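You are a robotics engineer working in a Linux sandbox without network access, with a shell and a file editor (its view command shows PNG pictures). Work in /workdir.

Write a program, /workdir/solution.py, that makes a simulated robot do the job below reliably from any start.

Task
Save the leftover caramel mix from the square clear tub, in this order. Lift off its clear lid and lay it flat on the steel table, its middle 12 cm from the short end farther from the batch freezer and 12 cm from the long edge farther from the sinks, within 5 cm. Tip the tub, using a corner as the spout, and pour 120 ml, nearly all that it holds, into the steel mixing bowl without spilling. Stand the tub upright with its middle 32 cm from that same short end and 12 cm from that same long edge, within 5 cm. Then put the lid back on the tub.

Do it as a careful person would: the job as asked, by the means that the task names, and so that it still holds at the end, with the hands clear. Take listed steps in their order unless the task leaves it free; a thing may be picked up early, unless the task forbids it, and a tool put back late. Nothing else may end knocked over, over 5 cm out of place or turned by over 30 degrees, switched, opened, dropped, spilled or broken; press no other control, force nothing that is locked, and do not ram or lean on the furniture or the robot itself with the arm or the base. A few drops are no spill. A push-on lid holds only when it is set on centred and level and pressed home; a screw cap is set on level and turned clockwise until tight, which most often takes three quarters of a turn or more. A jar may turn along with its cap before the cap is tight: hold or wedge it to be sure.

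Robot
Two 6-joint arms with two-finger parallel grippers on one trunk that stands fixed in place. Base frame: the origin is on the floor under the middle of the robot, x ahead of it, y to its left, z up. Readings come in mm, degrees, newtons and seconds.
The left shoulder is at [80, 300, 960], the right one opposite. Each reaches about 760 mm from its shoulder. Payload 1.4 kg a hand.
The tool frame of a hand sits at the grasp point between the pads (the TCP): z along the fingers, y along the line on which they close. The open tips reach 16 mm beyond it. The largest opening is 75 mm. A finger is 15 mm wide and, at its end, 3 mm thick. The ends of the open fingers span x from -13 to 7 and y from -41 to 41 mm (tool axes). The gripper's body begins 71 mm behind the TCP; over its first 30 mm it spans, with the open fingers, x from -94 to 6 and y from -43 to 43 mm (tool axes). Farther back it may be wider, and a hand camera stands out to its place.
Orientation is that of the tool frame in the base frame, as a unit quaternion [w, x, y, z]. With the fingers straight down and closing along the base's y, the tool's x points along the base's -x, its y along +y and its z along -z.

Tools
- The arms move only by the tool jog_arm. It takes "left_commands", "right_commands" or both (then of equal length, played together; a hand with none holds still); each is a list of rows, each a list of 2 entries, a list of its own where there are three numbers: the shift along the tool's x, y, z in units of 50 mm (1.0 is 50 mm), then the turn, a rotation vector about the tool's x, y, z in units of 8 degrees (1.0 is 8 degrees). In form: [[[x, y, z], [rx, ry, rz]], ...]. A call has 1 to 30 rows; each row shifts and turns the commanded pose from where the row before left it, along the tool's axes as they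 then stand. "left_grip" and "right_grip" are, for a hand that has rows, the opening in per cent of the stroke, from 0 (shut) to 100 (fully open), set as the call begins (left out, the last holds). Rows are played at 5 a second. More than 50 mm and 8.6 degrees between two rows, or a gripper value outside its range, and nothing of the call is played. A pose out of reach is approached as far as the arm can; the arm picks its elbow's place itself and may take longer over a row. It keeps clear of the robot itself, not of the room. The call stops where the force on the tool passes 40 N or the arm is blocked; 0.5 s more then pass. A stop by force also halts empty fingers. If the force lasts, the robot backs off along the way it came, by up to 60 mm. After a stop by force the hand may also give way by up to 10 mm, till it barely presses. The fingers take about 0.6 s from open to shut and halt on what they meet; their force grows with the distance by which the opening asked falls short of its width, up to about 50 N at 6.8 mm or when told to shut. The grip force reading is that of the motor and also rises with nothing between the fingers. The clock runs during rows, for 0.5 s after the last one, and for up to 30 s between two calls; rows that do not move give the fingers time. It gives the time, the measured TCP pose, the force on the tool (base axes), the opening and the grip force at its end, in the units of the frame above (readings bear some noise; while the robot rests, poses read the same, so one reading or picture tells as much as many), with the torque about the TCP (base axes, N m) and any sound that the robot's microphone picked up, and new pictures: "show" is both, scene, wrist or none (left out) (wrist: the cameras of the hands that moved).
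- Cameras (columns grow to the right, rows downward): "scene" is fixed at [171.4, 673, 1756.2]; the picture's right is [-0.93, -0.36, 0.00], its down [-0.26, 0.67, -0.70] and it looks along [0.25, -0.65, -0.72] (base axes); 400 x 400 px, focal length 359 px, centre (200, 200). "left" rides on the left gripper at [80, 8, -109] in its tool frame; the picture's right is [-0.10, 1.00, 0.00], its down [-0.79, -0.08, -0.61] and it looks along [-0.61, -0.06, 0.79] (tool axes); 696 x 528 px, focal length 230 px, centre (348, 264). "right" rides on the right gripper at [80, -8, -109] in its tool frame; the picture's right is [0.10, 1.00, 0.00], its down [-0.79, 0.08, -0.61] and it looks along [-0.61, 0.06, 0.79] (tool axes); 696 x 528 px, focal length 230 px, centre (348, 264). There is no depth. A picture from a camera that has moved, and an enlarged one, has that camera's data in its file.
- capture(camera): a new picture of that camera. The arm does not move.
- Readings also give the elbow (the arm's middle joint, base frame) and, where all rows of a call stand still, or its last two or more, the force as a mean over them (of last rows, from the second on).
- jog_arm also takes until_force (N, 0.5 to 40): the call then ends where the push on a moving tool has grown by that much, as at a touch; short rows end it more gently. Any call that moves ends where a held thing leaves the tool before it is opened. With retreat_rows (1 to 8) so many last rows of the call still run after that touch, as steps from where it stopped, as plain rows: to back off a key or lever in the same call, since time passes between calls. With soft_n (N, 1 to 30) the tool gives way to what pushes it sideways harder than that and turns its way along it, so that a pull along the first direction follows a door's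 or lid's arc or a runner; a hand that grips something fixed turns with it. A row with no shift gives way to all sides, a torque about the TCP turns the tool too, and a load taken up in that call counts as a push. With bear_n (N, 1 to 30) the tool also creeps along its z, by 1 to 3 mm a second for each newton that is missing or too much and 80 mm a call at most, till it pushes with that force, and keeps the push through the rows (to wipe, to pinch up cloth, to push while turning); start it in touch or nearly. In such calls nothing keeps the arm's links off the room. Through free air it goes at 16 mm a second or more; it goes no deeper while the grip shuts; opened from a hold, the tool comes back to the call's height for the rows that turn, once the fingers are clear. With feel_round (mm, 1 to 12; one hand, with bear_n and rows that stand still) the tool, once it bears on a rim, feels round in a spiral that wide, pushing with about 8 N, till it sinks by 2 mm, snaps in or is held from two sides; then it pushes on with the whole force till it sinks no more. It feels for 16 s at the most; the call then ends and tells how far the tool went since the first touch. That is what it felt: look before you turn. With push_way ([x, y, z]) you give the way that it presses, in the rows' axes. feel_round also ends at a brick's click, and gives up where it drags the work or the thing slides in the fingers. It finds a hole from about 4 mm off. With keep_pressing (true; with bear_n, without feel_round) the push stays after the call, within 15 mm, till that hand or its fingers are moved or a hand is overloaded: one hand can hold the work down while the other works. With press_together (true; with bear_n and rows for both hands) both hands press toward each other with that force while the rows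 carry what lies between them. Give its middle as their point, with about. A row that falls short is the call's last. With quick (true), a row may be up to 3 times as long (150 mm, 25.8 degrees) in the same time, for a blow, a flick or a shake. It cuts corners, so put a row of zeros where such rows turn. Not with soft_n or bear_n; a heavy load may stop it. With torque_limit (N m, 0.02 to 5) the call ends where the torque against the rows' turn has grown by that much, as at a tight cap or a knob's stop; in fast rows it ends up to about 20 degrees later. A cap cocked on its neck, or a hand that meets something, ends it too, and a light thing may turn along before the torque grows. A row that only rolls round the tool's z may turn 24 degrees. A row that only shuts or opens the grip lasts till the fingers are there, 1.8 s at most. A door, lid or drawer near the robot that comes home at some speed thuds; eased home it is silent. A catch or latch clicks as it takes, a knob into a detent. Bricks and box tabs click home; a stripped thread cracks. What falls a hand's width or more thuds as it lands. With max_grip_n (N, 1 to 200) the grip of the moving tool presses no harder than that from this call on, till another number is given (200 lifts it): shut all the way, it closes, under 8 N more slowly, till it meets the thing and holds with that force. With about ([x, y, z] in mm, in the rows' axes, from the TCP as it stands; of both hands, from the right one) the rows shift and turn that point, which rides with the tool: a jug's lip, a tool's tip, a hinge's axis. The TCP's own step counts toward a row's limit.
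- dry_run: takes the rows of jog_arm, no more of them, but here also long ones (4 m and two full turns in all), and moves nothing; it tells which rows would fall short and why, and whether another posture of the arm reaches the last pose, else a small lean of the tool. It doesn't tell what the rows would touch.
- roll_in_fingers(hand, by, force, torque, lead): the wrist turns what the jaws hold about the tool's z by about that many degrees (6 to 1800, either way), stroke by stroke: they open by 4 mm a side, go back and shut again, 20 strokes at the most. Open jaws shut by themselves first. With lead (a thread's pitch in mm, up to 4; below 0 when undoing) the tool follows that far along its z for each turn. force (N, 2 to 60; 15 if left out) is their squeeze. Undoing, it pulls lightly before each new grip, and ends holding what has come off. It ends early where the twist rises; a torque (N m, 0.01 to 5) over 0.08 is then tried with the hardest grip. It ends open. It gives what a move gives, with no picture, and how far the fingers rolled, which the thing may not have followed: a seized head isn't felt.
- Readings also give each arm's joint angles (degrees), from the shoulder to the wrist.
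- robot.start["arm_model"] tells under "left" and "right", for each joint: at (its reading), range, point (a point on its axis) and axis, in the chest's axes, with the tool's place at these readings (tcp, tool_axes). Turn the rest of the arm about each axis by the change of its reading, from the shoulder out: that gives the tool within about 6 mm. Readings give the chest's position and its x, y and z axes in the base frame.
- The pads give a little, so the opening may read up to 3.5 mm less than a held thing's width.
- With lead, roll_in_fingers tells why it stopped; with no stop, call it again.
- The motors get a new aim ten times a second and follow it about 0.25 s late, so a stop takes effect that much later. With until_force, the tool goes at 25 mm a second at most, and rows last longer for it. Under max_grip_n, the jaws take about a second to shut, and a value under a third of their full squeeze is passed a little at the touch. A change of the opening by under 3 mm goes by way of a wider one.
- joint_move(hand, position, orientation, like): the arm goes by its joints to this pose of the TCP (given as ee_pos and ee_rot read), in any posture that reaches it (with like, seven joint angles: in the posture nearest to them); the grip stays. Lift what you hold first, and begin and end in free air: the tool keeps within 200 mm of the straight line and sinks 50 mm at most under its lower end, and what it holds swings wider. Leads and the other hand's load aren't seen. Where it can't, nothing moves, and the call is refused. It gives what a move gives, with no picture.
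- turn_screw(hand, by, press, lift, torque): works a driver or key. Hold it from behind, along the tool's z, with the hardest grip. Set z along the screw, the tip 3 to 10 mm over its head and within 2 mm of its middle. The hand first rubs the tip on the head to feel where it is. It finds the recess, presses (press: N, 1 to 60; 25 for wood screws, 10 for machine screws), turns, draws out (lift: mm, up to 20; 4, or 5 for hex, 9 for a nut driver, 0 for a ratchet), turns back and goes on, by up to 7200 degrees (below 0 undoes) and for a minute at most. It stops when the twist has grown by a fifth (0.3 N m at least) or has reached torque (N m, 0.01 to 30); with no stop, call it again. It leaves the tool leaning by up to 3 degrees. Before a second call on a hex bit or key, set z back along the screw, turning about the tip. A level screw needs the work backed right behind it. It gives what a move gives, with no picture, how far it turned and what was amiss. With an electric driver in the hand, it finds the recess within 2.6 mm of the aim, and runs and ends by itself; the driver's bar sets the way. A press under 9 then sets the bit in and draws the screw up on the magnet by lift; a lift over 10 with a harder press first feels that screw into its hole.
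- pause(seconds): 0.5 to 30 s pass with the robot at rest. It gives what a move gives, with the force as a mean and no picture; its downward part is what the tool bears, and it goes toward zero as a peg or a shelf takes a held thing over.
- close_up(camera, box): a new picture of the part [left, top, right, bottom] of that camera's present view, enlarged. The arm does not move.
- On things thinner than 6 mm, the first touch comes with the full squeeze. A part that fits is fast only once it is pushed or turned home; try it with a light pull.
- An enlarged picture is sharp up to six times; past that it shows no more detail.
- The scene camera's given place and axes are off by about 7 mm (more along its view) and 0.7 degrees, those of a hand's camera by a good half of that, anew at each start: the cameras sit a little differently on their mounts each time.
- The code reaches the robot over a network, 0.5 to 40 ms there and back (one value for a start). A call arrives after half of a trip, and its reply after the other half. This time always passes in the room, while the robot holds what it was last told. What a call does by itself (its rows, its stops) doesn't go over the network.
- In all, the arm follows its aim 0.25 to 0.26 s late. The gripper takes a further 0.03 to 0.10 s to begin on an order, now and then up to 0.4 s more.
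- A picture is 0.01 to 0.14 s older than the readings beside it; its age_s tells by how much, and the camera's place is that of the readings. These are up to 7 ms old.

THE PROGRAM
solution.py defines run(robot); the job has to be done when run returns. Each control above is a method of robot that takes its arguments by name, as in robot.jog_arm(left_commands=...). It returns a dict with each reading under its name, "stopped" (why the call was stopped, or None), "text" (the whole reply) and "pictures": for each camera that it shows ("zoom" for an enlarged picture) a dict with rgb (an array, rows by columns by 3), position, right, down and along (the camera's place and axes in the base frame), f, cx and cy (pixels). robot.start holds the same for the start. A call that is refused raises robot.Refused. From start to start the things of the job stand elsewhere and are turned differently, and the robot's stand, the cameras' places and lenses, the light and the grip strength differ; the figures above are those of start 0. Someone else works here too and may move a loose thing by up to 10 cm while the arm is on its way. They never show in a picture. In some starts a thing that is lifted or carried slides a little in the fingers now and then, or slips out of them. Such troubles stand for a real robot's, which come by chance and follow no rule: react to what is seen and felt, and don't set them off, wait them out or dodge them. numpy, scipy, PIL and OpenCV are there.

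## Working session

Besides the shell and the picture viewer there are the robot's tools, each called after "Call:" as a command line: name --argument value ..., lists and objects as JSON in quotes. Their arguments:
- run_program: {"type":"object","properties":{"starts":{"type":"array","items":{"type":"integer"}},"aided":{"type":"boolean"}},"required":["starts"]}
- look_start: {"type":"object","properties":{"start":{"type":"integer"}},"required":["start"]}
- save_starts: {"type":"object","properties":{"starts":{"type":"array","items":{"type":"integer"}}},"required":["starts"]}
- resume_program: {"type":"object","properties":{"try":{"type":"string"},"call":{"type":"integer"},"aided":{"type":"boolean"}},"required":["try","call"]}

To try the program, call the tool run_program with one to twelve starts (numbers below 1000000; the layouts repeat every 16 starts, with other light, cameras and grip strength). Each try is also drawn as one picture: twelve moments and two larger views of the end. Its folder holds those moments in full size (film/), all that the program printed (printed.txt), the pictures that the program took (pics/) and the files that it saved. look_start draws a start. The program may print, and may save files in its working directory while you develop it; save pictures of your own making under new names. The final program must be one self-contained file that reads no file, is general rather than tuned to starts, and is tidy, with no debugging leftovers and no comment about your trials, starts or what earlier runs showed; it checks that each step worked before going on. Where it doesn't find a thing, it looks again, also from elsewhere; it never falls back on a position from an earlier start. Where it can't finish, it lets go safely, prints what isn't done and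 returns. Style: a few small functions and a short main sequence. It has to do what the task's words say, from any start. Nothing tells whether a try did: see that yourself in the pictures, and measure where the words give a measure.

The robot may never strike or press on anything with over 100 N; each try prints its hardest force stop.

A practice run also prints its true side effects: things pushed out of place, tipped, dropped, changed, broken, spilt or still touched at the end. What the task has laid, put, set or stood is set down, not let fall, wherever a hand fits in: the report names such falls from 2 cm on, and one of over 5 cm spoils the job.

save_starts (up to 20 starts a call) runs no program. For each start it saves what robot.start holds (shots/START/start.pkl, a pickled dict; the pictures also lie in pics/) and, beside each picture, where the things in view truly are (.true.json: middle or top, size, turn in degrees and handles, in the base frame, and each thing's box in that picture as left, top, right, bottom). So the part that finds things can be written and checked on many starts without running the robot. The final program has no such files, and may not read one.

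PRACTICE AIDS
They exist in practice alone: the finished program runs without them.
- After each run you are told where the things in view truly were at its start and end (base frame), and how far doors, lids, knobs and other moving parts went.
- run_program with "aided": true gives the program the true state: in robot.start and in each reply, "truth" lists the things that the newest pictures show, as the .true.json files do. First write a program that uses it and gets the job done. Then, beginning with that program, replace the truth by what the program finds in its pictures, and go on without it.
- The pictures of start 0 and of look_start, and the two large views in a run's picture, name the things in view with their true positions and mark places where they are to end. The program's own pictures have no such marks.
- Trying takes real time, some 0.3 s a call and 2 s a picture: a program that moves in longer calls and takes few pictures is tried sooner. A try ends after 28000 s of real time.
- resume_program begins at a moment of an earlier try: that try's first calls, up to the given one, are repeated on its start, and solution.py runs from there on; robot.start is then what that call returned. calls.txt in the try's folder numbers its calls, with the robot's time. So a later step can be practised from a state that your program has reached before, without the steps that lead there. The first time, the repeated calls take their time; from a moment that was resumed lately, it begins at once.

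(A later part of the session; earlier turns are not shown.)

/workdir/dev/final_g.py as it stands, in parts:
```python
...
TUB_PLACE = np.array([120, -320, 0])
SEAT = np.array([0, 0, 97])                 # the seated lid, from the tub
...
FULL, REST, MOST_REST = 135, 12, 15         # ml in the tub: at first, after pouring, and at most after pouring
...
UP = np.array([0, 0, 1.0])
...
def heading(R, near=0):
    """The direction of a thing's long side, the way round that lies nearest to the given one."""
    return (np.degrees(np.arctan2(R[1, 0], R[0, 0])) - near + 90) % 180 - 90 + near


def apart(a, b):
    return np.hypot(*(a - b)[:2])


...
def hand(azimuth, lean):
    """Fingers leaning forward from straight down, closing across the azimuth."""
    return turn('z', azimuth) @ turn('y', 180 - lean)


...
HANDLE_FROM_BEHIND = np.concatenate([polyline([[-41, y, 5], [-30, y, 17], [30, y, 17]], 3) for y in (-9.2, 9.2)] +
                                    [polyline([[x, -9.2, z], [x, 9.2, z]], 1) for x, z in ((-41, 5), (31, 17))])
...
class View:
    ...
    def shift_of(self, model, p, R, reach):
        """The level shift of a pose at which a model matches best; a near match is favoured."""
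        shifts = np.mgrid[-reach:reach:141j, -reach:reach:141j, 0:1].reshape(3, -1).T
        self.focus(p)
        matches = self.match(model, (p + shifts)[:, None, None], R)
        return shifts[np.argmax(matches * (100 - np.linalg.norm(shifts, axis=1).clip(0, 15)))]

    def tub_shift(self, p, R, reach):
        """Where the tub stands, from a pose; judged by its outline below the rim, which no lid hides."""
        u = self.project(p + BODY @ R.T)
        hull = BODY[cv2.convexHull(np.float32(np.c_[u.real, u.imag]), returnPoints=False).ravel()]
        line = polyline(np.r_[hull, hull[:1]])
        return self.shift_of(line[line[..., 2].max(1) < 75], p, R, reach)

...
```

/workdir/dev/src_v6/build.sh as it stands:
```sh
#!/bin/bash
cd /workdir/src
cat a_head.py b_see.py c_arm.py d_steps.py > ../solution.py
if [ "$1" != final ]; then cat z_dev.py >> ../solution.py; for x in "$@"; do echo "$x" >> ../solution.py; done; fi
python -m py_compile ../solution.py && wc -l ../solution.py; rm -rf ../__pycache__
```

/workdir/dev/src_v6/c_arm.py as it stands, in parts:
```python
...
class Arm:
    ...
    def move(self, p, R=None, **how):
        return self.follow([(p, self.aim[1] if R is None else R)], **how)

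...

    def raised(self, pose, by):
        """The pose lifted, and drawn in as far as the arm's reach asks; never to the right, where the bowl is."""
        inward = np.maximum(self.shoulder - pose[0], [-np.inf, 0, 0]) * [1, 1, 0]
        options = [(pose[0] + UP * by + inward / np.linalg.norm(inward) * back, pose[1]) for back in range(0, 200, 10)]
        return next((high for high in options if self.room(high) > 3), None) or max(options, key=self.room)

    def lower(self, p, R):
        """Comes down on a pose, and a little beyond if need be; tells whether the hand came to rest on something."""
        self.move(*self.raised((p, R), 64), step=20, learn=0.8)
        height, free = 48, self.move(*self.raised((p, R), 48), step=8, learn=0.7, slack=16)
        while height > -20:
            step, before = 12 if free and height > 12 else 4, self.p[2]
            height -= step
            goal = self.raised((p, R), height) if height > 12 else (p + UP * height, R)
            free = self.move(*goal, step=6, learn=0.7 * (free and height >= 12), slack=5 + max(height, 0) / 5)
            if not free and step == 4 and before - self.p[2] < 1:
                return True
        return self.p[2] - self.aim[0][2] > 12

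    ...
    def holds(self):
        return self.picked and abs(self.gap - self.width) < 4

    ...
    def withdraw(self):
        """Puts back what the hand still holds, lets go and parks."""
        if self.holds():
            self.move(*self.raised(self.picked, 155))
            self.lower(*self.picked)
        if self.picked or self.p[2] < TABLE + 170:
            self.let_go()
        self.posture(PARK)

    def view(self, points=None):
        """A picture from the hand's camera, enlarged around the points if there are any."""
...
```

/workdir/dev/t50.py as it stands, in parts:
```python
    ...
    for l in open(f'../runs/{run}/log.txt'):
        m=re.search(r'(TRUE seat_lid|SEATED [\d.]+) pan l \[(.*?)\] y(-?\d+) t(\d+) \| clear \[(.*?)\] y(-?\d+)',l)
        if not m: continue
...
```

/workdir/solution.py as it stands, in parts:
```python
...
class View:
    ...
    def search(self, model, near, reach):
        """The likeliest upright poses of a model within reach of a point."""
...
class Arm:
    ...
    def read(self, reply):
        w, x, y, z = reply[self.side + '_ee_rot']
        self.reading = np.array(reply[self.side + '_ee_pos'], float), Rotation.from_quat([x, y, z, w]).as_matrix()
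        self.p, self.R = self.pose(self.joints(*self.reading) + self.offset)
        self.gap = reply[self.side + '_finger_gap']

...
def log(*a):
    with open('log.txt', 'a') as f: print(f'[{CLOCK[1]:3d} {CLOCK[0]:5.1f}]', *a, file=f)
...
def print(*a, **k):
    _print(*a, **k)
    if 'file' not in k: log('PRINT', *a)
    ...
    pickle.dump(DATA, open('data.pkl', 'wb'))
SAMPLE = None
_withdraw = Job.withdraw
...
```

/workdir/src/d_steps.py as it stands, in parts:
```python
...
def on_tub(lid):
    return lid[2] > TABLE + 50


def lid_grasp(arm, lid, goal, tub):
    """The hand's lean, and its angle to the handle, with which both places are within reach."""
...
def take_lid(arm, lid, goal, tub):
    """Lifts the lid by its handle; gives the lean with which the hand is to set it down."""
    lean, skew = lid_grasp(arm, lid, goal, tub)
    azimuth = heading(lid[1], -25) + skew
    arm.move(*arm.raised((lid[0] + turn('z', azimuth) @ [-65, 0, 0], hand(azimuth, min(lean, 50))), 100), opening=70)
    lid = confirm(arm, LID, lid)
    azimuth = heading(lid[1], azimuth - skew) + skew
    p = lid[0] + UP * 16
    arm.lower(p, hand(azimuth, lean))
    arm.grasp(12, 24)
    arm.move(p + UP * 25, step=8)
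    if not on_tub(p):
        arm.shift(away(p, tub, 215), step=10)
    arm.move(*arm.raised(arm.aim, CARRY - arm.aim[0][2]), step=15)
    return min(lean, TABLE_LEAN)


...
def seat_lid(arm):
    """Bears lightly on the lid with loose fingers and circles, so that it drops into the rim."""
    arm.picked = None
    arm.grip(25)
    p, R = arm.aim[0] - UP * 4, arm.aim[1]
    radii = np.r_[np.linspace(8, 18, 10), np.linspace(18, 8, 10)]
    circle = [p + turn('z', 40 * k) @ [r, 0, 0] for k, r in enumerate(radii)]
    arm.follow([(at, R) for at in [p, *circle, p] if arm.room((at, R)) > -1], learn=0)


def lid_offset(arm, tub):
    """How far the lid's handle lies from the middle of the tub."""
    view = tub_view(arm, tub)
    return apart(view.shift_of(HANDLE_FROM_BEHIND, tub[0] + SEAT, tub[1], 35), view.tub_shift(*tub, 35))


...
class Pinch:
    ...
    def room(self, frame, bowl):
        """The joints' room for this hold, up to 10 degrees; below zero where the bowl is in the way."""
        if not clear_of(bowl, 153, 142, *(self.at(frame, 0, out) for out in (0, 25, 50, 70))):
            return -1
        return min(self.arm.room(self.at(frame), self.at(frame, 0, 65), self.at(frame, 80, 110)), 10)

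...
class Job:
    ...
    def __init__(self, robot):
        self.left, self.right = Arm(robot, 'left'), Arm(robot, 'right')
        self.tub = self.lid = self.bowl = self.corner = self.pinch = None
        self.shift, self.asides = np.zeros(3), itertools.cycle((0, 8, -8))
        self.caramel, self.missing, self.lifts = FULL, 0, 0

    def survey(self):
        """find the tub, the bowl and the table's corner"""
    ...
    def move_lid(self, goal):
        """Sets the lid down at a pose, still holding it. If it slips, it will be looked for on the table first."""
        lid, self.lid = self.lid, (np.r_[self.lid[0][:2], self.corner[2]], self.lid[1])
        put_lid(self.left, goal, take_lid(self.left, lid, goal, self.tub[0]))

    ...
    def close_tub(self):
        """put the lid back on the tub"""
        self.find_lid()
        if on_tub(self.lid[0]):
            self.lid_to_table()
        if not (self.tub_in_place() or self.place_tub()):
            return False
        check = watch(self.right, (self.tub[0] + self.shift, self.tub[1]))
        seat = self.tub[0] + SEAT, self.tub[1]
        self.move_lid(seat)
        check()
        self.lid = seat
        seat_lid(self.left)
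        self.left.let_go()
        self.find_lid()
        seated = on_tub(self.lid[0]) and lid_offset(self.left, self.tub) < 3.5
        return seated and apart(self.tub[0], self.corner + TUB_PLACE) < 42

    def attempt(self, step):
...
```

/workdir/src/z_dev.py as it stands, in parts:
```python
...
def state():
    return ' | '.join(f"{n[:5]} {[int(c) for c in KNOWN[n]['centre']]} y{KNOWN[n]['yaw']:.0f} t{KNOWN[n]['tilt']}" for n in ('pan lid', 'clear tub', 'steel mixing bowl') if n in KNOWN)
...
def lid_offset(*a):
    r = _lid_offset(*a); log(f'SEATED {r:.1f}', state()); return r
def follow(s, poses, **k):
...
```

```bash
cd /workdir && cp dev/final_g.py solution.py; for d in runs/090_*; do echo $d; grep -hE 'PUT|TRUE|SEATED|PRINT|AREA' $d/log.txt | sed -E 's/ \| steel[^t]*t[0-9]+//' | cut -c1-170 | tail -n +4; done
```

```text
runs/090_start913
[ 73  86.1] TRUE grasp pan l [641, 334, 899] y179 t0 | clear [594, 65, 940] y-180 t0 tcp [609.8  -0.2 967.2]
[ 75  86.1] AREA 21128 dgap 0.0 pan l [641, 334, 899] y179 t0 | clear [594, 65, 940] y-180 t0
[ 81  92.3] AREA 22112 dgap 0.0 pan l [641, 334, 899] y179 t0 | clear [565, 63, 1077] y-180 t2
[ 93 116.9] AREA 1206 dgap -0.1 pan l [641, 334, 899] y179 t0 | clear [603, -146, 1140] y165 t46
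[106 133.2] TRUE let_go pan l [641, 334, 899] y179 t0 | clear [621, 129, 940] y166 t0 tcp [627.9  67.6 982.8]
[131 163.9] TRUE grasp pan l [641, 333, 899] y179 t0 | clear [621, 129, 940] y166 t0 tcp [647.3 337.  912.3]
[134 168.4] PUT [624.1 127.8 995.1] -14 (47,)
[147 180.9] TRUE seat_lid pan l [620, 124, 998] y166 t1 | clear [621, 129, 940] y166 t0 tcp [ 627.9  125.4 1013.9]
[149 185.8] TRUE seat_lid pan l [622, 123, 996] y166 t0 | clear [621, 125, 940] y166 t0 tcp [ 629.9  125.4 1010.7]
[151 188.2] TRUE let_go pan l [622, 123, 996] y166 t0 | clear [621, 125, 940] y166 t0 tcp [ 630.2  125.6 1010.3]
[156 193.5] SEATED 2.2 pan l [622, 123, 996] y166 t0 | clear [621, 125, 940] y166 t0
[158 198.9] PRINT Done.
runs/090_start929
[ 66  79.9] TRUE grasp pan l [649, 344, 899] y179 t0 | clear [593, 71, 941] y-178 t1 tcp [607.6   6.3 965.7]
[ 68  79.9] AREA 21386 dgap 0.0 pan l [649, 344, 899] y179 t0 | clear [593, 70, 941] y-178 t1
[ 72  84.4] PRINT Trouble: the right hand lost what it held
[ 74  86.1] TRUE let_go pan l [649, 344, 899] y179 t0 | clear [580, 23, 967] y-177 t38 tcp [ 606.9    9.  1081.4]
[ 98 122.3] TRUE grasp pan l [649, 344, 899] y179 t0 | clear [579, -25, 941] y-176 t1 tcp [579.   41.2 967.3]
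[101 127.4] TRUE let_go pan l [649, 344, 899] y179 t0 | clear [613, 20, 940] y167 t0 tcp [632.1  86.2 968. ]
[121 153.7] TRUE grasp pan l [649, 344, 899] y179 t0 | clear [614, 23, 941] y167 t1 tcp [618.2 -42.4 965. ]
[123 153.7] AREA 21763 dgap 0.0 pan l [649, 344, 899] y179 t0 | clear [614, 23, 941] y167 t1
[129 160.2] AREA 22819 dgap 0.0 pan l [649, 344, 899] y179 t0 | clear [583, 30, 1077] y168 t1
[134 168.2] AREA 6786 dgap 0.0 pan l [649, 344, 899] y179 t0 | clear [601, -139, 1141] y164 t46
[143 186.7] AREA 952 dgap 0.1 pan l [649, 344, 899] y179 t0 | clear [595, -141, 1145] y165 t47
[153 200.3] TRUE let_go pan l [649, 344, 899] y179 t0 | clear [620, 133, 940] y164 t0 tcp [626.   74.5 997.3]
[168 222.3] TRUE grasp pan l [649, 344, 899] y179 t0 | clear [622, 132, 942] y165 t2 tcp [644.  194.  966.5]
[171 225.2] TRUE let_go pan l [649, 344, 899] y179 t0 | clear [642, 135, 940] y165 t0 tcp [667.5 201.7 973.6]
[194 251.2] TRUE grasp pan l [649, 344, 899] y180 t0 | clear [642, 135, 940] y165 t0 tcp [646.6 349.  913.2]
[197 255.4] PUT [638.1 138.2 990.6] -15 (49,)
[209 266.8] TRUE seat_lid pan l [641, 132, 998] y165 t1 | clear [642, 135, 940] y165 t0 tcp [ 640.1  137.6 1015. ]
[211 272.0] TRUE seat_lid pan l [642, 131, 996] y165 t0 | clear [641, 133, 940] y165 t0 tcp [ 641.5  137.6 1011.9]
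[213 273.6] TRUE let_go pan l [643, 133, 996] y165 t0 | clear [641, 133, 940] y165 t0 tcp [ 641.3  138.1 1012.1]
[218 278.6] SEATED 2.1 pan l [643, 133, 996] y165 t0 | clear [641, 133, 940] y165 t0
[220 284.1] PRINT Done.
runs/090_start945
[ 70  83.2] TRUE grasp pan l [650, 338, 899] y180 t0 | clear [593, 71, 941] y-179 t1 tcp [605.1   6.5 966.1]
[ 72  83.2] AREA 21735 dgap 0.0 pan l [650, 338, 899] y180 t0 | clear [593, 71, 941] y-179 t1
[ 78  89.5] AREA 23027 dgap 0.0 pan l [650, 338, 899] y180 t0 | clear [567, 70, 1074] y-179 t2
[ 90 114.0] AREA 1129 dgap -0.1 pan l [650, 338, 899] y180 t0 | clear [603, -143, 1141] y164 t46
[101 128.3] TRUE let_go pan l [650, 338, 899] y180 t0 | clear [627, 127, 940] y164 t0 tcp [629.2  68.2 998.9]
[124 157.2] TRUE grasp pan l [650, 340, 899] y180 t0 | clear [627, 127, 940] y164 t0 tcp [655.8 345.1 913.6]
[127 161.8] PUT [630.5 128.5 987.2] -16 (49,)
[138 172.2] TRUE seat_lid pan l [624, 126, 998] y163 t1 | clear [627, 127, 940] y164 t0 tcp [ 631.8  127.6 1014.7]
[140 177.1] TRUE seat_lid pan l [626, 122, 996] y163 t0 | clear [625, 124, 940] y163 t0 tcp [ 633.6  124.5 1012.7]
[142 178.8] TRUE let_go pan l [626, 123, 996] y163 t0 | clear [625, 124, 940] y163 t0 tcp [ 632.7  125.2 1012.8]
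[147 184.0] SEATED 1.8 pan l [626, 123, 996] y163 t0 | clear [625, 124, 940] y163 t0
[149 189.3] PRINT Done.
runs/090_start961
[ 65  79.3] TRUE grasp pan l [650, 349, 899] y-180 t0 | clear [593, 71, 941] y-178 t1 tcp [613.6   6.8 965.3]
[ 67  79.3] AREA 22319 dgap 0.0 pan l [650, 349, 899] y-180 t0 | clear [593, 71, 941] y-178 t1
[ 73  85.6] AREA 23107 dgap -0.4 pan l [650, 349, 899] y-180 t0 | clear [555, 75, 1073] y-178 t2
[ 85 109.9] AREA 1051 dgap -0.4 pan l [650, 349, 899] y-180 t0 | clear [602, -142, 1140] y164 t46
[ 94 122.3] TRUE let_go pan l [650, 349, 899] y-180 t0 | clear [610, 129, 940] y163 t0 tcp [ 619.2   64.6 1014.3]
[109 143.3] TRUE grasp pan l [650, 349, 899] y-180 t0 | clear [612, 124, 942] y165 t2 tcp [646.5 184.  973.3]
[112 147.0] TRUE let_go pan l [650, 349, 899] y-180 t0 | clear [639, 132, 940] y164 t0 tcp [675.3 193.4 974.3]
[135 172.7] TRUE grasp pan l [650, 355, 899] y-179 t0 | clear [639, 132, 940] y164 t0 tcp [655.  359.9 914.5]
[138 177.3] PUT [641.7 138.9 985.9] -16 (49,)
[149 187.6] TRUE seat_lid pan l [638, 138, 999] y164 t1 | clear [639, 132, 940] y164 t0 tcp [ 644.7  137.8 1015.5]
[151 192.6] TRUE seat_lid pan l [638, 133, 996] y164 t0 | clear [637, 135, 940] y164 t0 tcp [ 646.4  136.9 1013.1]
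[153 194.7] TRUE let_go pan l [638, 133, 996] y164 t0 | clear [637, 135, 940] y164 t0 tcp [ 646.7  137.  1012.9]
[158 199.8] SEATED 2.2 pan l [637, 133, 996] y164 t0 | clear [637, 135, 940] y164 t0
[160 205.3] PRINT Done.
runs/090_start977
[ 68  80.6] TRUE grasp pan l [647, 347, 899] y-180 t0 | clear [594, 70, 940] y-179 t0 tcp [610.    5.9 967.4]
[ 70  80.6] AREA 21953 dgap 0.0 pan l [647, 347, 899] y-180 t0 | clear [594, 70, 940] y-179 t0
[ 76  86.8] AREA 22641 dgap 0.1 pan l [647, 347, 899] y-180 t0 | clear [557, 73, 1070] y-179 t3
[ 88 111.0] AREA 1521 dgap 0.0 pan l [647, 347, 899] y-180 t0 | clear [599, -140, 1144] y165 t45
[100 126.1] TRUE let_go pan l [647, 347, 899] y-180 t0 | clear [621, 131, 940] y170 t0 tcp [633.5  70.5 995.4]
[123 155.4] TRUE grasp pan l [649, 353, 899] y-179 t0 | clear [621, 131, 940] y170 t0 tcp [644.1 356.3 913.3]
[126 159.8] PUT [617.5 136.9 988.1] -9 (45,)
[137 169.9] TRUE seat_lid pan l [623, 132, 996] y171 t0 | clear [622, 131, 940] y170 t0 tcp [ 619.   137.2 1013.8]
[139 174.9] TRUE seat_lid pan l [622, 130, 996] y170 t0 | clear [622, 131, 940] y170 t0 tcp [ 621.7  136.1 1012. ]
[141 176.5] TRUE let_go pan l [623, 132, 996] y170 t0 | clear [622, 131, 940] y170 t0 tcp [ 621.8  136.2 1011.8]
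[146 181.5] SEATED 1.6 pan l [623, 132, 996] y170 t0 | clear [622, 131, 940] y170 t0
[148 187.0] PRINT Done.
runs/090_start993
[ 67  80.7] TRUE grasp pan l [642, 339, 899] y-180 t0 | clear [593, 70, 940] y-178 t0 tcp [605.2   4.9 967.1]
[ 69  80.7] AREA 21017 dgap 0.0 pan l [642, 339, 899] y-180 t0 | clear [593, 70, 940] y-178 t0
[ 75  87.0] AREA 21868 dgap 0.0 pan l [642, 339, 899] y-180 t0 | clear [563, 71, 1081] y-178 t2
[ 87 111.7] AREA 1322 dgap -0.1 pan l [642, 339, 899] y-180 t0 | clear [598, -138, 1140] y165 t45
[ 97 125.1] TRUE let_go pan l [642, 339, 899] y-180 t0 | clear [620, 126, 940] y164 t0 tcp [ 623.8   67.2 1006.5]
[112 146.1] TRUE grasp pan l [642, 339, 899] y-180 t0 | clear [623, 126, 941] y166 t1 tcp [653.8 184.1 967.1]
[115 150.1] TRUE let_go pan l [642, 339, 899] y-180 t0 | clear [639, 133, 940] y165 t0 tcp [672.3 192.9 967.2]
[139 176.8] TRUE grasp pan l [642, 340, 899] y-179 t0 | clear [639, 133, 940] y165 t0 tcp [649.  343.2 913. ]
[142 181.1] PUT [641.7 132.5 991. ] -15 (51,)
[154 192.3] TRUE seat_lid pan l [637, 131, 999] y166 t1 | clear [639, 133, 940] y165 t0 tcp [ 644.8  130.9 1014.3]
[156 197.3] TRUE seat_lid pan l [612, 134, 999] y159 t1 | clear [639, 133, 940] y165 t0 tcp [ 647.3  131.4 1014.6]
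[158 199.7] TRUE let_go pan l [611, 129, 999] y158 t0 | clear [639, 133, 940] y165 t0 tcp [ 647.8  132.2 1014.3]
[163 204.7] SEATED 28.5 pan l [611, 129, 999] y158 t0 | clear [639, 133, 940] y165 t0
[178 220.4] TRUE grasp pan l [614, 129, 999] y158 t1 | clear [639, 133, 940] y165 t0 tcp [ 638.2  120.7 1014.5]
[178 220.4] PRINT Trouble: the left hand cannot reach [ 630.  124. 1036.]
[183 228.0] PRINT Trouble while withdrawing: the left hand cannot reach [ 638.  121. 1027.]
[188 235.2] PRINT Trouble while withdrawing: the left hand cannot reach [ 638.  121. 1027.]
[193 242.2] PRINT Trouble while withdrawing: the left hand cannot reach [ 638.  121. 1027.]
[199 250.6] PRINT Trouble while withdrawing: the left hand cannot reach [ 638.  121. 1027.]
[204 257.8] PRINT Trouble while withdrawing: the left hand cannot reach [ 638.  121. 1027.]
[209 264.9] PRINT Trouble while withdrawing: the left hand cannot reach [ 638.  121. 1027.]
[210 266.3] PRINT Not done: put the lid back on the tub
```

```bash
cd /workdir && sed -n '/^\[142/,/^\[183/p' runs/090_start993/log.txt | sed -E 's/ \| steel[^t]*t[0-9]+//' | cut -c1-175; grep -h 'seat_lid \[' runs/090_*/log.txt runs/058_*/log.txt | cut -c1-150
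```

```text
[142 181.1]    l move_lid take_lid [ 643.3  347.5 1053. ] err [-1.9  0.3 17.8] rot [ 0.4 -2.  -0.1] gap 17.3 room 19
[142 181.1] PUT [641.7 132.5 991. ] -15 (51,)
[143 183.2]    l put_lid put_lid [ 641.7  132.5 1053. ] err [-1.1  2.   0.8] rot [-0.1 -0.  -0.3] gap 17.3 room 3
[144 184.1]    l put_lid lower [ 622.4  138.1 1071. ] err [  3.2   0.4 -15.3] rot [ 0.4  1.8 -0.4] gap 17.3 room 10
[145 185.2]    l put_lid lower [ 632.   135.3 1055. ] err [-1.4  0.   4.1] rot [-0.2 -0.1  0.1] gap 17.3 room 11
[146 186.4]    l put_lid lower [ 641.7  132.5 1043. ] err [-1.   0.2  5.4] rot [-0.2 -0.7  0.2] gap 17.3 room 9
[147 187.3]    l put_lid lower [ 641.7  132.5 1031. ] err [ 0.1 -0.8 -6.9] rot [0.3 1.  0.2] gap 17.3 room 15
[148 188.2]    l put_lid lower [ 641.7  132.5 1019. ] err [ 2.3 -1.2 -2. ] rot [0.  0.1 0.3] gap 17.3 room 20
[149 189.0]    l put_lid lower [ 641.7  132.5 1015. ] err [ 1.8 -1.2  1.3] rot [-0.1 -0.4  0.2] gap 17.3 room 21
[150 189.7]    l put_lid lower [ 641.7  132.5 1011. ] err [ 1.8 -1.7  4.8] rot [-0.3 -0.7  0.2] gap 17.3 room 22
[151 190.4]    l put_lid lower [ 641.7  132.5 1007. ] err [ 2.7 -1.6  8.4] rot [-0.4 -1.2  0.2] gap 17.3 room 24
[152 190.4] OFFSET 46 105 [0. 0.] pan l [636, 131, 1000] y166 t1 | clear [639, 133, 940] y165 t0
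[153 192.3]    l close_tub seat_lid [ 641.7  132.5 1007. ] err [ 3.2 -1.6  7.4] rot [-0.5 -1.7  0.1] gap 25.1 room 24
[154 192.3] TRUE seat_lid pan l [637, 131, 999] y166 t1 | clear [639, 133, 940] y165 t0 tcp [ 644.8  130.9 1014.3]
[155 197.3]    l close_tub seat_lid [ 641.7  132.5 1003. ] err [ 5.6 -1.1 11.6] rot [-0.7 -2.3 -0.2] gap 25.1 room 25
[156 197.3] TRUE seat_lid pan l [612, 134, 999] y159 t1 | clear [639, 133, 940] y165 t0 tcp [ 647.3  131.4 1014.6]
[157 199.7]    l close_tub let_go [ 641.7  132.5 1003. ] err [ 6.1 -0.3 11.3] rot [-0.7 -2.4 -0. ] gap 65.0 room 25
[158 199.7] TRUE let_go pan l [611, 129, 999] y158 t0 | clear [639, 133, 940] y165 t0 tcp [ 647.8  132.2 1014.3]
[159 201.9]    l close_tub let_go [ 628.6  137.7 1079.3] err [-2.8 -0.3  2.7] rot [-0.1 -0.1 -0.2] gap 65.0 room 11
[160 202.6]    l close_tub let_go [ 628.6  137.7 1079.3] err [-2.5 -0.4  3.4] rot [-0.1 -0.1 -0.2] gap 65.0 room 11
[161 204.7]    l find_lid find [ 487.6  168.7 1159.7] err [ 3.5 -0.5 -3.3] rot [0.2 0.3 0.3] gap 65.0 room 33
[162 204.7] FIT 47 find.spot LID 0.47 hd 0.32 [613.1 129.  995.4] h-22 err [2.1 0.  5.4] yaw -0.4
[163 204.7] OFFSET 48 35 [26.   0.5] pan l [611, 129, 999] y158 t0 | clear [639, 133, 940] y165 t0
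[163 204.7] SEATED 28.5 pan l [611, 129, 999] y158 t0 | clear [639, 133, 940] y165 t0
[164 207.4]    l find_lid find [ 474.   163.8 1177.4] err [-3.1  2.6  4. ] rot [-0.1 -0.3  0.1] gap 65.0 room 15
[165 207.4] FIT 49 find.spot LID 0.45 hd 0.28 [613.5 127.6 993.7] h-23 err [ 2.5 -1.4  3.7] yaw -0.5
[166 209.3]    l move_lid take_lid [ 553.4  152.5 1093.7] err [-5.1 -2.1  1.9] rot [-0.1  0.4  0.2] gap 70.0 room 21
[167 209.3] FIT 50 take_lid.confirm LID 0.35 hd 0.20 [614.9 130.2 994.2] h-22 err [3.9 1.2 4.2] yaw -0.3
[167 209.3] FIT 51 take_lid.confirm LID 0.35 hd 0.21 [614.6 130.2 994.3] h-22 err [3.6 1.2 4.3] yaw -0.4
[167 209.3] FIT 52 take_lid.confirm LID 0.35 hd 0.18 [629.7 124.  994.6] h-23 err [18.7 -5.   4.6] yaw -0.9
[167 209.3] FIT 53 take_lid.confirm LID 0.29 hd 0.07 [633.8 121.8 992.6] h-16 err [22.8 -7.2  2.6] yaw 5.8
[167 209.3] FIT 54 take_lid.confirm LID 0.33 hd 0.01 [630.4 129.1 992.4] h75 err [19.4  0.1  2.4] yaw -82.9
[167 209.3] FIT 55 take_lid.confirm LID 0.31 hd 0.11 [636.  144.1 992.9] h75 err [25.  15.1  2.9] yaw -83.4
[167 209.3] FIT 56 take_lid.confirm LID 0.31 hd -0.02 [637.1 136.7 992.6] h-17 err [26.1  7.7  2.6] yaw 4.5
[168 211.3]    l take_lid lower [ 591.5  135.8 1074.6] err [ 2.8 -0.  -0. ] rot [-0.1 -0.7 -0.2] gap 70.0 room 4
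[169 212.4]    l take_lid lower [ 601.   132.8 1058.6] err [-0.6 -0.4  2.8] rot [ 0.   0.  -0.1] gap 70.0 room 7
[170 213.5]    l take_lid lower [ 610.6  129.9 1046.6] err [-1.6  1.  -0.9] rot [0.1 0.3 0.1] gap 70.0 room 5
[171 214.7]    l take_lid lower [ 620.1  126.9 1034.6] err [ 2.6 -0.1 -1.6] rot [ 0.1 -0.1  0.1] gap 70.0 room 3
[172 215.8]    l take_lid lower [ 629.7  124.  1022.6] err [-1.1  0.5 -1.7] rot [ 0.1  0.3 -0.1] gap 70.0 room 0
[173 216.5]    l take_lid lower [ 629.7  124.  1018.6] err [ 2.2 -0.7 -2.8] rot [ 0.1 -0.1  0.1] gap 70.0 room 3
[174 217.2]    l take_lid lower [ 629.7  124.  1014.6] err [ 3.3 -1.   0.8] rot [-0.1 -0.6  0. ] gap 70.0 room 5
[175 218.0]    l take_lid lower [ 629.7  124.  1010.6] err [ 4.5 -1.6  4.5] rot [-0.3 -1.   0. ] gap 70.0 room 8
[176 218.7]    l take_lid lower [ 629.7  124.  1006.6] err [ 8.6 -3.   8.4] rot [-0.7 -2.3  0.1] gap 70.0 room 10
[177 220.4]    l take_lid grasp [ 629.7  124.  1006.6] err [ 8.5 -3.3  7.9] rot [-1.  -2.4  0.1] gap 17.6 room 10
[178 220.4] TRUE grasp pan l [614, 129, 999] y158 t1 | clear [639, 133, 940] y165 t0 tcp [ 638.2  120.7 1014.5]
[178 220.4]    l move_lid take_lid [ 629.7  124.  1006.6] err [ 8.5 -3.3  7.9] rot [-1.  -2.4  0.1] gap 17.6 room 10
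[178 220.4] PRINT Trouble: the left hand cannot reach [ 630.  124. 1036.]
[179 222.6]    l withdraw withdraw [ 494.9  165.1 1169.5] err [  6.   -2.3 -11.7] rot [0.1 1.7 0.2] gap 17.6 room 6
[180 224.5]    l withdraw lower [ 580.9  138.5 1078.5] err [-6.4  1.   6.8] rot [ 0.1  0.1 -0.5] gap 17.6 room 11
[181 226.0]    l withdraw lower [ 600.   132.6 1062.5] err [1.6 0.3 2.4] rot [-0.  -0.7 -0. ] gap 17.6 room 5
[182 227.1]    l withdraw lower [ 609.5  129.6 1050.5] err [-1.7  1.   3.3] rot [ 0.  -0.5 -0. ] gap 17.6 room 3
[183 228.0]    l withdraw lower [ 609.5  129.6 1038.5] err [  1.3   0.1 -17.3] rot [ 0.6  1.7 -0. ] gap 17.6 room 11
[146 180.9]    l close_tub seat_lid [ 624.1  127.8 1007.1] err [ 3.9 -2.4  6.8] rot [-0.4 -1.4  0. ] gap 25.3 room 21
[148 185.8]    l close_tub seat_lid [ 624.1  127.8 1003.1] err [ 5.9 -2.4  7.6] rot [-0.3 -1.9  0.1] gap 25.3 room 23
[208 266.8]    l close_tub seat_lid [ 638.1  138.2 1006.6] err [ 2.  -0.6  8.3] rot [-0.6 -1.3 -0. ] gap 25.1 room 21
[210 272.0]    l close_tub seat_lid [ 638.1  138.2 1002.6] err [ 3.4 -0.6  9.2] rot [-0.5 -1.4 -0.2] gap 25.1 room 22
[137 172.2]    l close_tub seat_lid [ 630.5  128.5 1007.2] err [ 1.2 -1.   7.5] rot [-0.4 -1.1 -0. ] gap 25.1 room 24
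[139 177.1]    l close_tub seat_lid [ 630.5  128.5 1003.2] err [ 3.1 -4.1  9.5] rot [-0.6 -1.7 -0.1] gap 25.1 room 25
[148 187.6]    l close_tub seat_lid [ 641.7  138.9 1005.9] err [ 3.1 -1.1  9.6] rot [-0.3 -1.5 -0.1] gap 25.0 room 19
[150 192.6]    l close_tub seat_lid [ 641.7  138.9 1001.9] err [ 4.7 -2.  11.3] rot [-0.6 -1.9 -0. ] gap 25.0 room 21
[136 169.9]    l close_tub seat_lid [ 617.5  136.9 1008.1] err [1.5 0.4 5.8] rot [-0.1 -0.9  0.1] gap 24.9 room 20
[138 174.9]    l close_tub seat_lid [ 617.5  136.9 1004.1] err [ 4.2 -0.7  8. ] rot [-0.6 -1.6  0. ] gap 24.9 room 21
[153 192.3]    l close_tub seat_lid [ 641.7  132.5 1007. ] err [ 3.2 -1.6  7.4] rot [-0.5 -1.7  0.1] gap 25.1 room 24
[155 197.3]    l close_tub seat_lid [ 641.7  132.5 1003. ] err [ 5.6 -1.1 11.6] rot [-0.7 -2.3 -0.2] gap 25.1 room 25
[162 217.5]    l close_tub seat_lid [ 506.    98.3 1003.2] err [ 2.5 -1.8  8.6] rot [-1.  -1.5  0.1] gap 25.2 room 58
[163 222.5]    l close_tub seat_lid [506.   98.3 999.2] err [ 7.1 -0.6 10.1] rot [-1.1 -2.2 -0. ] gap 25.2 room 59
[133 173.7]    l close_tub seat_lid [ 455.2   92.6 1005.9] err [ 5.  -1.8  8.1] rot [-0.4 -1.5  0.3] gap 25.3 room 58
[134 178.7]    l close_tub seat_lid [ 455.2   92.6 1001.9] err [ 5.7 -0.8  9.2] rot [-0.9 -1.8  0.1] gap 25.3 room 59
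[130 170.3]    l close_tub seat_lid [ 611.1  108.7 1006. ] err [ 3.9 -1.7  6.5] rot [-0.3 -1.5 -0. ] gap 25.3 room 20
[131 175.3]    l close_tub seat_lid [ 611.1  108.7 1002. ] err [ 5.4 -2.7  8.7] rot [-0.5 -2.1 -0.2] gap 25.3 room 21
[190 244.8]    l close_tub seat_lid [ 458.2  111.  1005.1] err [ 3.6 -2.1  7.8] rot [-1.  -1.4  0.1] gap 24.9 room 59
[191 249.7]    l close_tub seat_lid [ 458.2  111.  1001.1] err [ 7.1 -1.   7.3] rot [-0.7 -1.9  0.1] gap 24.9 room 60
[128 165.8]    l close_tub seat_lid [ 490.8  151.6 1008.4] err [3.2 0.1 7.8] rot [-0.  -1.6 -0. ] gap 25.0 room 61
[129 170.7]    l close_tub seat_lid [ 490.8  151.6 1004.4] err [3.6 0.  6.4] rot [-0.5 -1.6 -0.1] gap 25.0 room 62
[147 200.4]    l close_tub seat_lid [ 612.2   96.5 1002.4] err [ 3.9 -1.7  7.8] rot [-0.4 -1.4  0.4] gap 25.2 room 18
[148 205.3]    l close_tub seat_lid [612.2  96.5 998.4] err [10.4 -2.9 11.7] rot [-1.2 -2.8  0.4] gap 25.2 room 19
[157 209.1]    l close_tub seat_lid [ 506.9  107.  1003.1] err [ 1.7 -1.1  5.3] rot [-0.5 -1.  -0.1] gap 25.0 room 55
[158 214.0]    l close_tub seat_lid [506.9 107.  999.1] err [ 6.2 -0.5  8.9] rot [-0.6 -2.2  0.5] gap 25.0 room 56
[130 167.8]    l close_tub seat_lid [ 508.2   92.4 1008.1] err [ 4.  -1.4  7.8] rot [-0.9 -1.5  0.1] gap 25.0 room 54
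[131 172.7]    l close_tub seat_lid [ 508.2   92.4 1004.1] err [4.  0.2 5.2] rot [-0.6 -1.6 -0. ] gap 25.0 room 55
[190 261.0]    l close_tub seat_lid [ 494.   110.1 1011.5] err [ 2.4 -1.5  6. ] rot [-0.3 -1.2 -0.3] gap 24.7 room 57
[191 265.9]    l close_tub seat_lid [ 494.   110.1 1007.5] err [ 3.8 -1.1  6.9] rot [-0.7 -1.7 -0.7] gap 24.7 room 58
[160 204.1]    l close_tub seat_lid [445.7 136.8 999.5] err [ 5.5 -2.2 11.5] rot [-0.9 -1.9  0.1] gap 24.7 room 63
[161 209.1]    l close_tub seat_lid [445.7 136.8 995.5] err [10.1 -1.5 14.6] rot [-1.3 -3.1  0. ] gap 24.7 room 64
[156 209.3]    l close_tub seat_lid [ 491.   116.3 1004.3] err [ 3.2 -1.7  6.5] rot [-0.7 -0.9  0. ] gap 25.1 room 60
[157 214.3]    l close_tub seat_lid [ 491.   116.3 1000.3] err [ 5.9 -1.  10.4] rot [-0.9 -2.2 -0. ] gap 25.1 room 61
```

```bash
cd /workdir && python3 - <<'E'
import glob,re,numpy as np
rows=[]
for f in sorted(glob.glob('runs/*/log.txt')):
    src=open(f.replace('log.txt','solution.py')).read()
    if 'np.linspace(8, 18, 10)' not in src: continue
    L=[l for l in open(f) if 'TRUE seat_lid' in l]
    def st(l):
        m=re.search(r'pan l \[(.*?)\] y(-?\d+) t(\d+) \| clear \[(.*?)\] y(-?\d+)',l); return np.array(eval(m[1])),int(m[2]),np.array(eval(m[4])),int(m[5])
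    for a,b in zip(L[::2],L[1::2]):
        (l0,y0,t0,ty0),(l1,y1,t1,ty1)=st(a),st(b)
        az=np.radians((ty0+25+90)%180-90-25); R=np.array([[np.cos(az),np.sin(az)],[-np.sin(az),np.cos(az)]])
        e0=R@((l0-t0)[:2]-[1,-1.5]); e1=R@((l1-t1)[:2]-[1,-1.5])
        rows.append((f[5:17],t0[0],*e0.round(1),(y0-ty0+90)%180-90,l0[2],*e1.round(1),l1[2],'SAMPLE = ' in src[-200:]))
for r in rows: print(*r, '' if r[8]<=997 else 'FAIL')
E
grep -l 'np.linspace(8, 18, 10)' runs/*/solution.py | cut -c6-8 | uniq | tr '\n' ' '; grep -h -A10 '^def seat_lid' dev/src_v[1-4]/d_steps.py | cut -c1-140
```

```text
020_start2/l 494 6.3 3.1 -1 999 -0.9 2.3 996 False 
020_start4/l 598 -0.8 2.4 0 996 -0.2 0.5 996 False 
020_start5/l 444 8.1 -1.7 0 999 -1.1 0.1 996 False 
020_start8/l 608 3.3 -0.4 0 999 -1.1 0.1 996 False 
022_start0/l 507 0.1 5.9 -1 998 -1.1 0.1 996 False 
022_start1/l 628 -1.6 0.9 0 996 -0.7 1.3 996 False 
022_start3/l 452 -0.2 0.5 0 996 -0.2 0.5 996 False 
022_start6/l 450 -2.8 -6.9 -1 998 -0.8 -0.8 996 False 
022_start7/l 503 -0.9 2.3 0 996 -0.2 0.5 996 False 
022_start9/l 512 -32.4 2.0 -1 998 -12.8 -0.5 998 False FAIL
023_start10/ 495 -2.4 0.6 -1 998 0.2 -0.5 996 True 
023_start10/ 498 9.1 4.2 4 999 3.5 2.0 998 True FAIL
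023_start10/ 499 8.7 -0.2 -7 999 -0.9 2.3 996 True 
023_start11/ 499 -0.5 -1.7 -1 998 -1.1 0.2 996 True 
023_start11/ 499 -5.1 -15.2 6 999 -11.4 -18.5 999 True FAIL
023_start11/ 499 14.7 0.6 3 999 -0.2 0.5 996 True 
023_start12/ 512 -4.3 3.4 -2 999 -2.0 1.5 996 True 
023_start12/ 511 24.8 -1.2 -6 999 24.6 -14.8 999 True FAIL
023_start12/ 510 -5.2 -16.1 -4 999 -11.2 -14.1 999 True FAIL
023_start13/ 453 -1.2 6.5 0 998 -1.1 0.1 996 True 
023_start13/ 456 12.3 10.8 4 999 15.4 14.0 999 True FAIL
023_start13/ 459 -4.2 9.7 7 998 -2.6 8.1 998 True FAIL
023_start14/ 502 -0.8 -4.0 -1 998 -0.2 0.5 996 True 
023_start14/ 504 -18.1 -2.9 3 999 -10.7 -8.7 999 True FAIL
023_start14/ 504 -0.9 -13.8 0 998 -2.8 -9.2 998 True FAIL
023_start15/ 498 -0.4 3.6 0 998 0.2 -0.5 996 True 
023_start15/ 498 -8.1 15.6 2 999 -9.6 14.0 999 True FAIL
023_start15/ 504 -20.0 -9.3 6 999 -14.1 -13.5 999 True FAIL
027_start208 501 -3.7 1.4 -1 998 -0.2 0.5 996 False 
027_start212 611 -2.5 2.7 0 998 -2.0 -0.5 996 False 
027_start213 465 -0.3 -7.2 -1 998 -0.2 0.5 996 False 
027_start217 518 -0.8 1.3 0 996 -1.1 -0.1 996 False 
028_start12/ 500 -1.1 2.5 0 998 -2.5 1.0 996 False 
028_start216 600 -0.7 -0.8 0 998 0.2 -0.5 996 False 
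028_start28/ 496 -1.2 -1.7 -1 998 -1.1 -0.3 996 False 
028_start8/l 605 -0.7 -0.8 -1 998 -2.0 -0.3 996 False 
031_start305 644 -6.1 -5.6 0 999 -6.5 -3.7 999 False FAIL
031_start305 644 -3.3 -4.1 -1 999 -0.3 1.5 996 False 
031_start310 449 -0.8 -4.0 0 998 0.2 -0.5 996 False 
031_start313 505 -1.1 0.0 0 996 -0.7 -0.9 996 False 
090_start913 621 -1.1 -3.9 0 998 0.1 -0.5 996 False 
090_start929 642 -1.5 -2.0 0 998 0.1 -0.5 996 False 
090_start945 627 -4.0 -0.6 -1 998 0.1 -0.5 996 False 
090_start961 639 -4.0 6.7 0 999 0.1 -0.5 996 False 
090_start977 622 -0.4 2.5 1 996 -1.1 0.3 996 False 
090_start993 639 -2.8 -1.3 1 999 -27.7 -4.8 999 False FAIL
017 018 019 020 022 023 024 025 026 027 028 029 030 031 032 033 036 042 058 061 062 063 064 065 066 067 068 069 070 071 072 073 074 075 076 077 078 079 080 089 090 def seat_lid(arm):
    """Bears lightly on the lid with loose fingers and circles, so that it drops into the rim."""
    arm.grip(25)
    p, R = arm.aim[0] - UP * 4, arm.aim[1]
    radii = np.r_[np.linspace(8, 18, 10), np.linspace(18, 8, 10)]
    circle = [p + turn('z', 40 * k) @ [r, 0, 0] for k, r in enumerate(radii)]
    arm.follow([(at, R) for at in [p, *circle, p]], learn=0)


# ---------------------------------------------------------------- the tub

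--
def seat_lid(arm):
    """Bears lightly on the lid with loose fingers and circles, so that it drops into the rim."""
    arm.picked = None
    arm.grip(25)
    p, R = arm.aim[0] - UP * 4, arm.aim[1]
    radii = np.r_[np.linspace(8, 18, 10), np.linspace(18, 8, 10)]
    circle = [p + turn('z', 40 * k) @ [r, 0, 0] for k, r in enumerate(radii)]
    arm.follow([(at, R) for at in [p, *circle, p]], learn=0)


# ---------------------------------------------------------------- the tub
--
def seat_lid(arm):
    """Bears lightly on the lid with loose fingers and circles, so that it drops into the rim."""
    arm.picked = None
    arm.grip(25)
    p, R = arm.aim[0] - UP * 4, arm.aim[1]
    radii = np.r_[np.linspace(8, 18, 10), np.linspace(18, 8, 10)]
    circle = [p + turn('z', 40 * k) @ [r, 0, 0] for k, r in enumerate(radii)]
    arm.follow([(at, R) for at in [p, *circle, p]], learn=0)


# ---------------------------------------------------------------- the tub
--
def seat_lid(arm):
    """Bears lightly on the lid with loose fingers and circles, so that it drops into the rim."""
    arm.picked = None
    arm.grip(25)
    p, R = arm.aim[0] - UP * 4, arm.aim[1]
    radii = np.r_[np.linspace(8, 18, 10), np.linspace(18, 8, 10)]
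    circle = [p + turn('z', 40 * k) @ [r, 0, 0] for k, r in enumerate(radii)]
    arm.follow([(at, R) for at in [p, *circle, p]], learn=0)


def lid_offset(arm, tub):
```

```bash
cd /workdir && python3 - <<'E'
def sub(p,*pairs):
    s=open(p).read()
    for a,b in pairs:
        assert s.count(a)==1,(p,a)
        s=s.replace(a,b)
    open(p,'w').write(s)
sub('src/c_arm.py',
("    def raised(self, pose, by):","    def raised(self, pose, by, room=3):"),
("if self.room(high) > 3), None)","if self.room(high) > room), None)"),
("            goal = self.raised((p, R), height) if height > 12 else (p + UP * height, R)\n","            goal = self.raised((p, R), height, 3 if height > 12 else -1)\n"),
("        if self.holds():\n            self.move(*self.raised(self.picked, 155))","        if self.holds() and np.linalg.norm(self.p - self.picked[0]) > 12:\n            self.move(*self.raised(self.picked, 155))"))
sub('src/d_steps.py',
("""    azimuth = heading(lid[1], azimuth - skew) + skew
    p = lid[0] + UP * 16
    arm.lower(p, hand(azimuth, lean))
""","""    lean, skew = lid_grasp(arm, lid, goal, tub)
    p = lid[0] + UP * 16
    arm.lower(p, hand(heading(lid[1], -25) + skew, lean))
"""),
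('''    """How far the lid's handle lies from the middle of the tub."""''','''    """Where the lid's handle lies, from the middle of the tub."""'''),
("    return apart(view.shift_of(HANDLE_FROM_BEHIND, tub[0] + SEAT, tub[1], 35), view.tub_shift(*tub, 35))","    return view.shift_of(HANDLE_FROM_BEHIND, tub[0] + SEAT, tub[1], 35) - view.tub_shift(*tub, 35)"),
("        self.caramel, self.missing, self.lifts = FULL, 0, 0\n","        self.caramel, self.missing, self.lifts = FULL, 0, 0\n        self.lead = np.array([3, 0, 0])     # of the lid over its seat: loose fingers draw it better than they push it\n"),
("""        seat = self.tub[0] + SEAT, self.tub[1]
        self.move_lid(seat)
""","""        seat = self.tub[0] + SEAT + self.lead, self.tub[1]
        self.move_lid(seat)
"""),
("""        seated = on_tub(self.lid[0]) and lid_offset(self.left, self.tub) < 3.5
        return seated and apart(self.tub[0], self.corner + TUB_PLACE) < 42
""","""        if not on_tub(self.lid[0]):
            return False
        offset = lid_offset(self.left, self.tub)
        self.lead = np.clip(self.lead - np.clip(offset, -3, 3), -6, 6)
        return np.linalg.norm(offset) < 3.5 and apart(self.tub[0], self.corner + TUB_PLACE) < 42
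"""))
sub('src/z_dev.py',("log(f'SEATED {r:.1f}', state())","log(f'SEATED {r[:2]}', state())"))
E
src/build.sh final; awk 'length>120' solution.py; diff dev/final_g.py solution.py; cp solution.py dev/final_h.py; cd dev; timeout 200 python3 kin.py 150 none lid 2>&1 | tail -12
```

```text
955 ../solution.py
223c223
<         near = patches[(np.abs(columns + 1j * rows - self.project(point)) * mm < 25) & (patches > 0)]
---
>         near = patches[(np.abs(columns + 1j * rows - self.project(point)) * mm < 35) & (patches > 0)]
360c360
<     def raised(self, pose, by):
---
>     def raised(self, pose, by, room=3):
364c364
<         return next((high for high in options if self.room(high) > 3), None) or max(options, key=self.room)
---
>         return next((high for high in options if self.room(high) > room), None) or max(options, key=self.room)
373c373
<             goal = self.raised((p, R), height) if height > 12 else (p + UP * height, R)
---
>             goal = self.raised((p, R), height, 3 if height > 12 else -1)
404c404
<         if self.holds():
---
>         if self.holds() and np.linalg.norm(self.p - self.picked[0]) > 12:
561c561
<     azimuth = heading(lid[1], azimuth - skew) + skew
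---
>     lean, skew = lid_grasp(arm, lid, goal, tub)
563c563
<     arm.lower(p, hand(azimuth, lean))
---
>     arm.lower(p, hand(heading(lid[1], -25) + skew, lean))
591c591
<     """How far the lid's handle lies from the middle of the tub."""
---
>     """Where the lid's handle lies, from the middle of the tub."""
593c593
<     return apart(view.shift_of(HANDLE_FROM_BEHIND, tub[0] + SEAT, tub[1], 35), view.tub_shift(*tub, 35))
---
>     return view.shift_of(HANDLE_FROM_BEHIND, tub[0] + SEAT, tub[1], 35) - view.tub_shift(*tub, 35)
686,687c686,694
< def lift_tub(arm):
<     start = arm.aim
---
> def pool_area(pinch):
>     """The size of the pool in the tub's spout corner, as the hand that holds the tub sees it."""
>     arm = pinch.arm
>     return arm.view().caramel_area(arm.p + arm.R @ pinch.R.T @ (np.r_[(pinch.half - 35) * [1, -1], 15] - pinch.p))
> 
> 
> def lift_tub(pinch, full):
>     """Raises the tub above the bowl. The pool of a full tub runs out of view if the tub turns in the fingers."""
>     arm, start, before = pinch.arm, pinch.arm.aim, pool_area(pinch)
689a697,698
>     if full and pool_area(pinch) < 0.88 * before:
>         raise Trouble('the tub has slid in the fingers')
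720,724c729,731
<     """The ml in the tilted tub, from the size of the pool in its lowest corner."""
<     arm = pinch.arm
<     arm.robot.pause(seconds=2)
<     pool = arm.p + arm.R @ pinch.R.T @ (np.r_[(pinch.half - 35) * [1, -1], 15] - pinch.p)
<     return FULL * (arm.view().caramel_area(pool) / 7450) ** 1.4
---
>     """The ml in the tilted tub, once the pool has settled in its lowest corner."""
>     pinch.arm.robot.pause(seconds=2)
>     return FULL * (pool_area(pinch) / 7450) ** 1.4
762a770
>         self.lead = np.array([3, 0, 0])     # of the lid over its seat: loose fingers draw it better than they push it
870c878
<         lift_tub(self.right)
---
>         lift_tub(self.pinch, self.caramel == FULL)
901c909
<         seat = self.tub[0] + SEAT, self.tub[1]
---
>         seat = self.tub[0] + SEAT + self.lead, self.tub[1]
908,909c916,920
<         seated = on_tub(self.lid[0]) and lid_offset(self.left, self.tub) < 3.5
<         return seated and apart(self.tub[0], self.corner + TUB_PLACE) < 42
---
>         if not on_tub(self.lid[0]):
>             return False
>         offset = lid_offset(self.left, self.tub)
>         self.lead = np.clip(self.lead - np.clip(offset, -3, 3), -6, 6)
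>         return np.linalg.norm(offset) < 3.5 and apart(self.tub[0], self.corner + TUB_PLACE) < 42

The above exception was the direct cause of the following exception:

Traceback (most recent call last):
  File "/workdir/dev/kin.py", line 77, in <module>
    R=P.map(one,[(k,mode) for k in range(n)],4); print('slides',np.bincount([r[3] for r in R])); R=[r[:3] for r in R]
AttributeError: 'Job' object has no attribute 'lifts'
```

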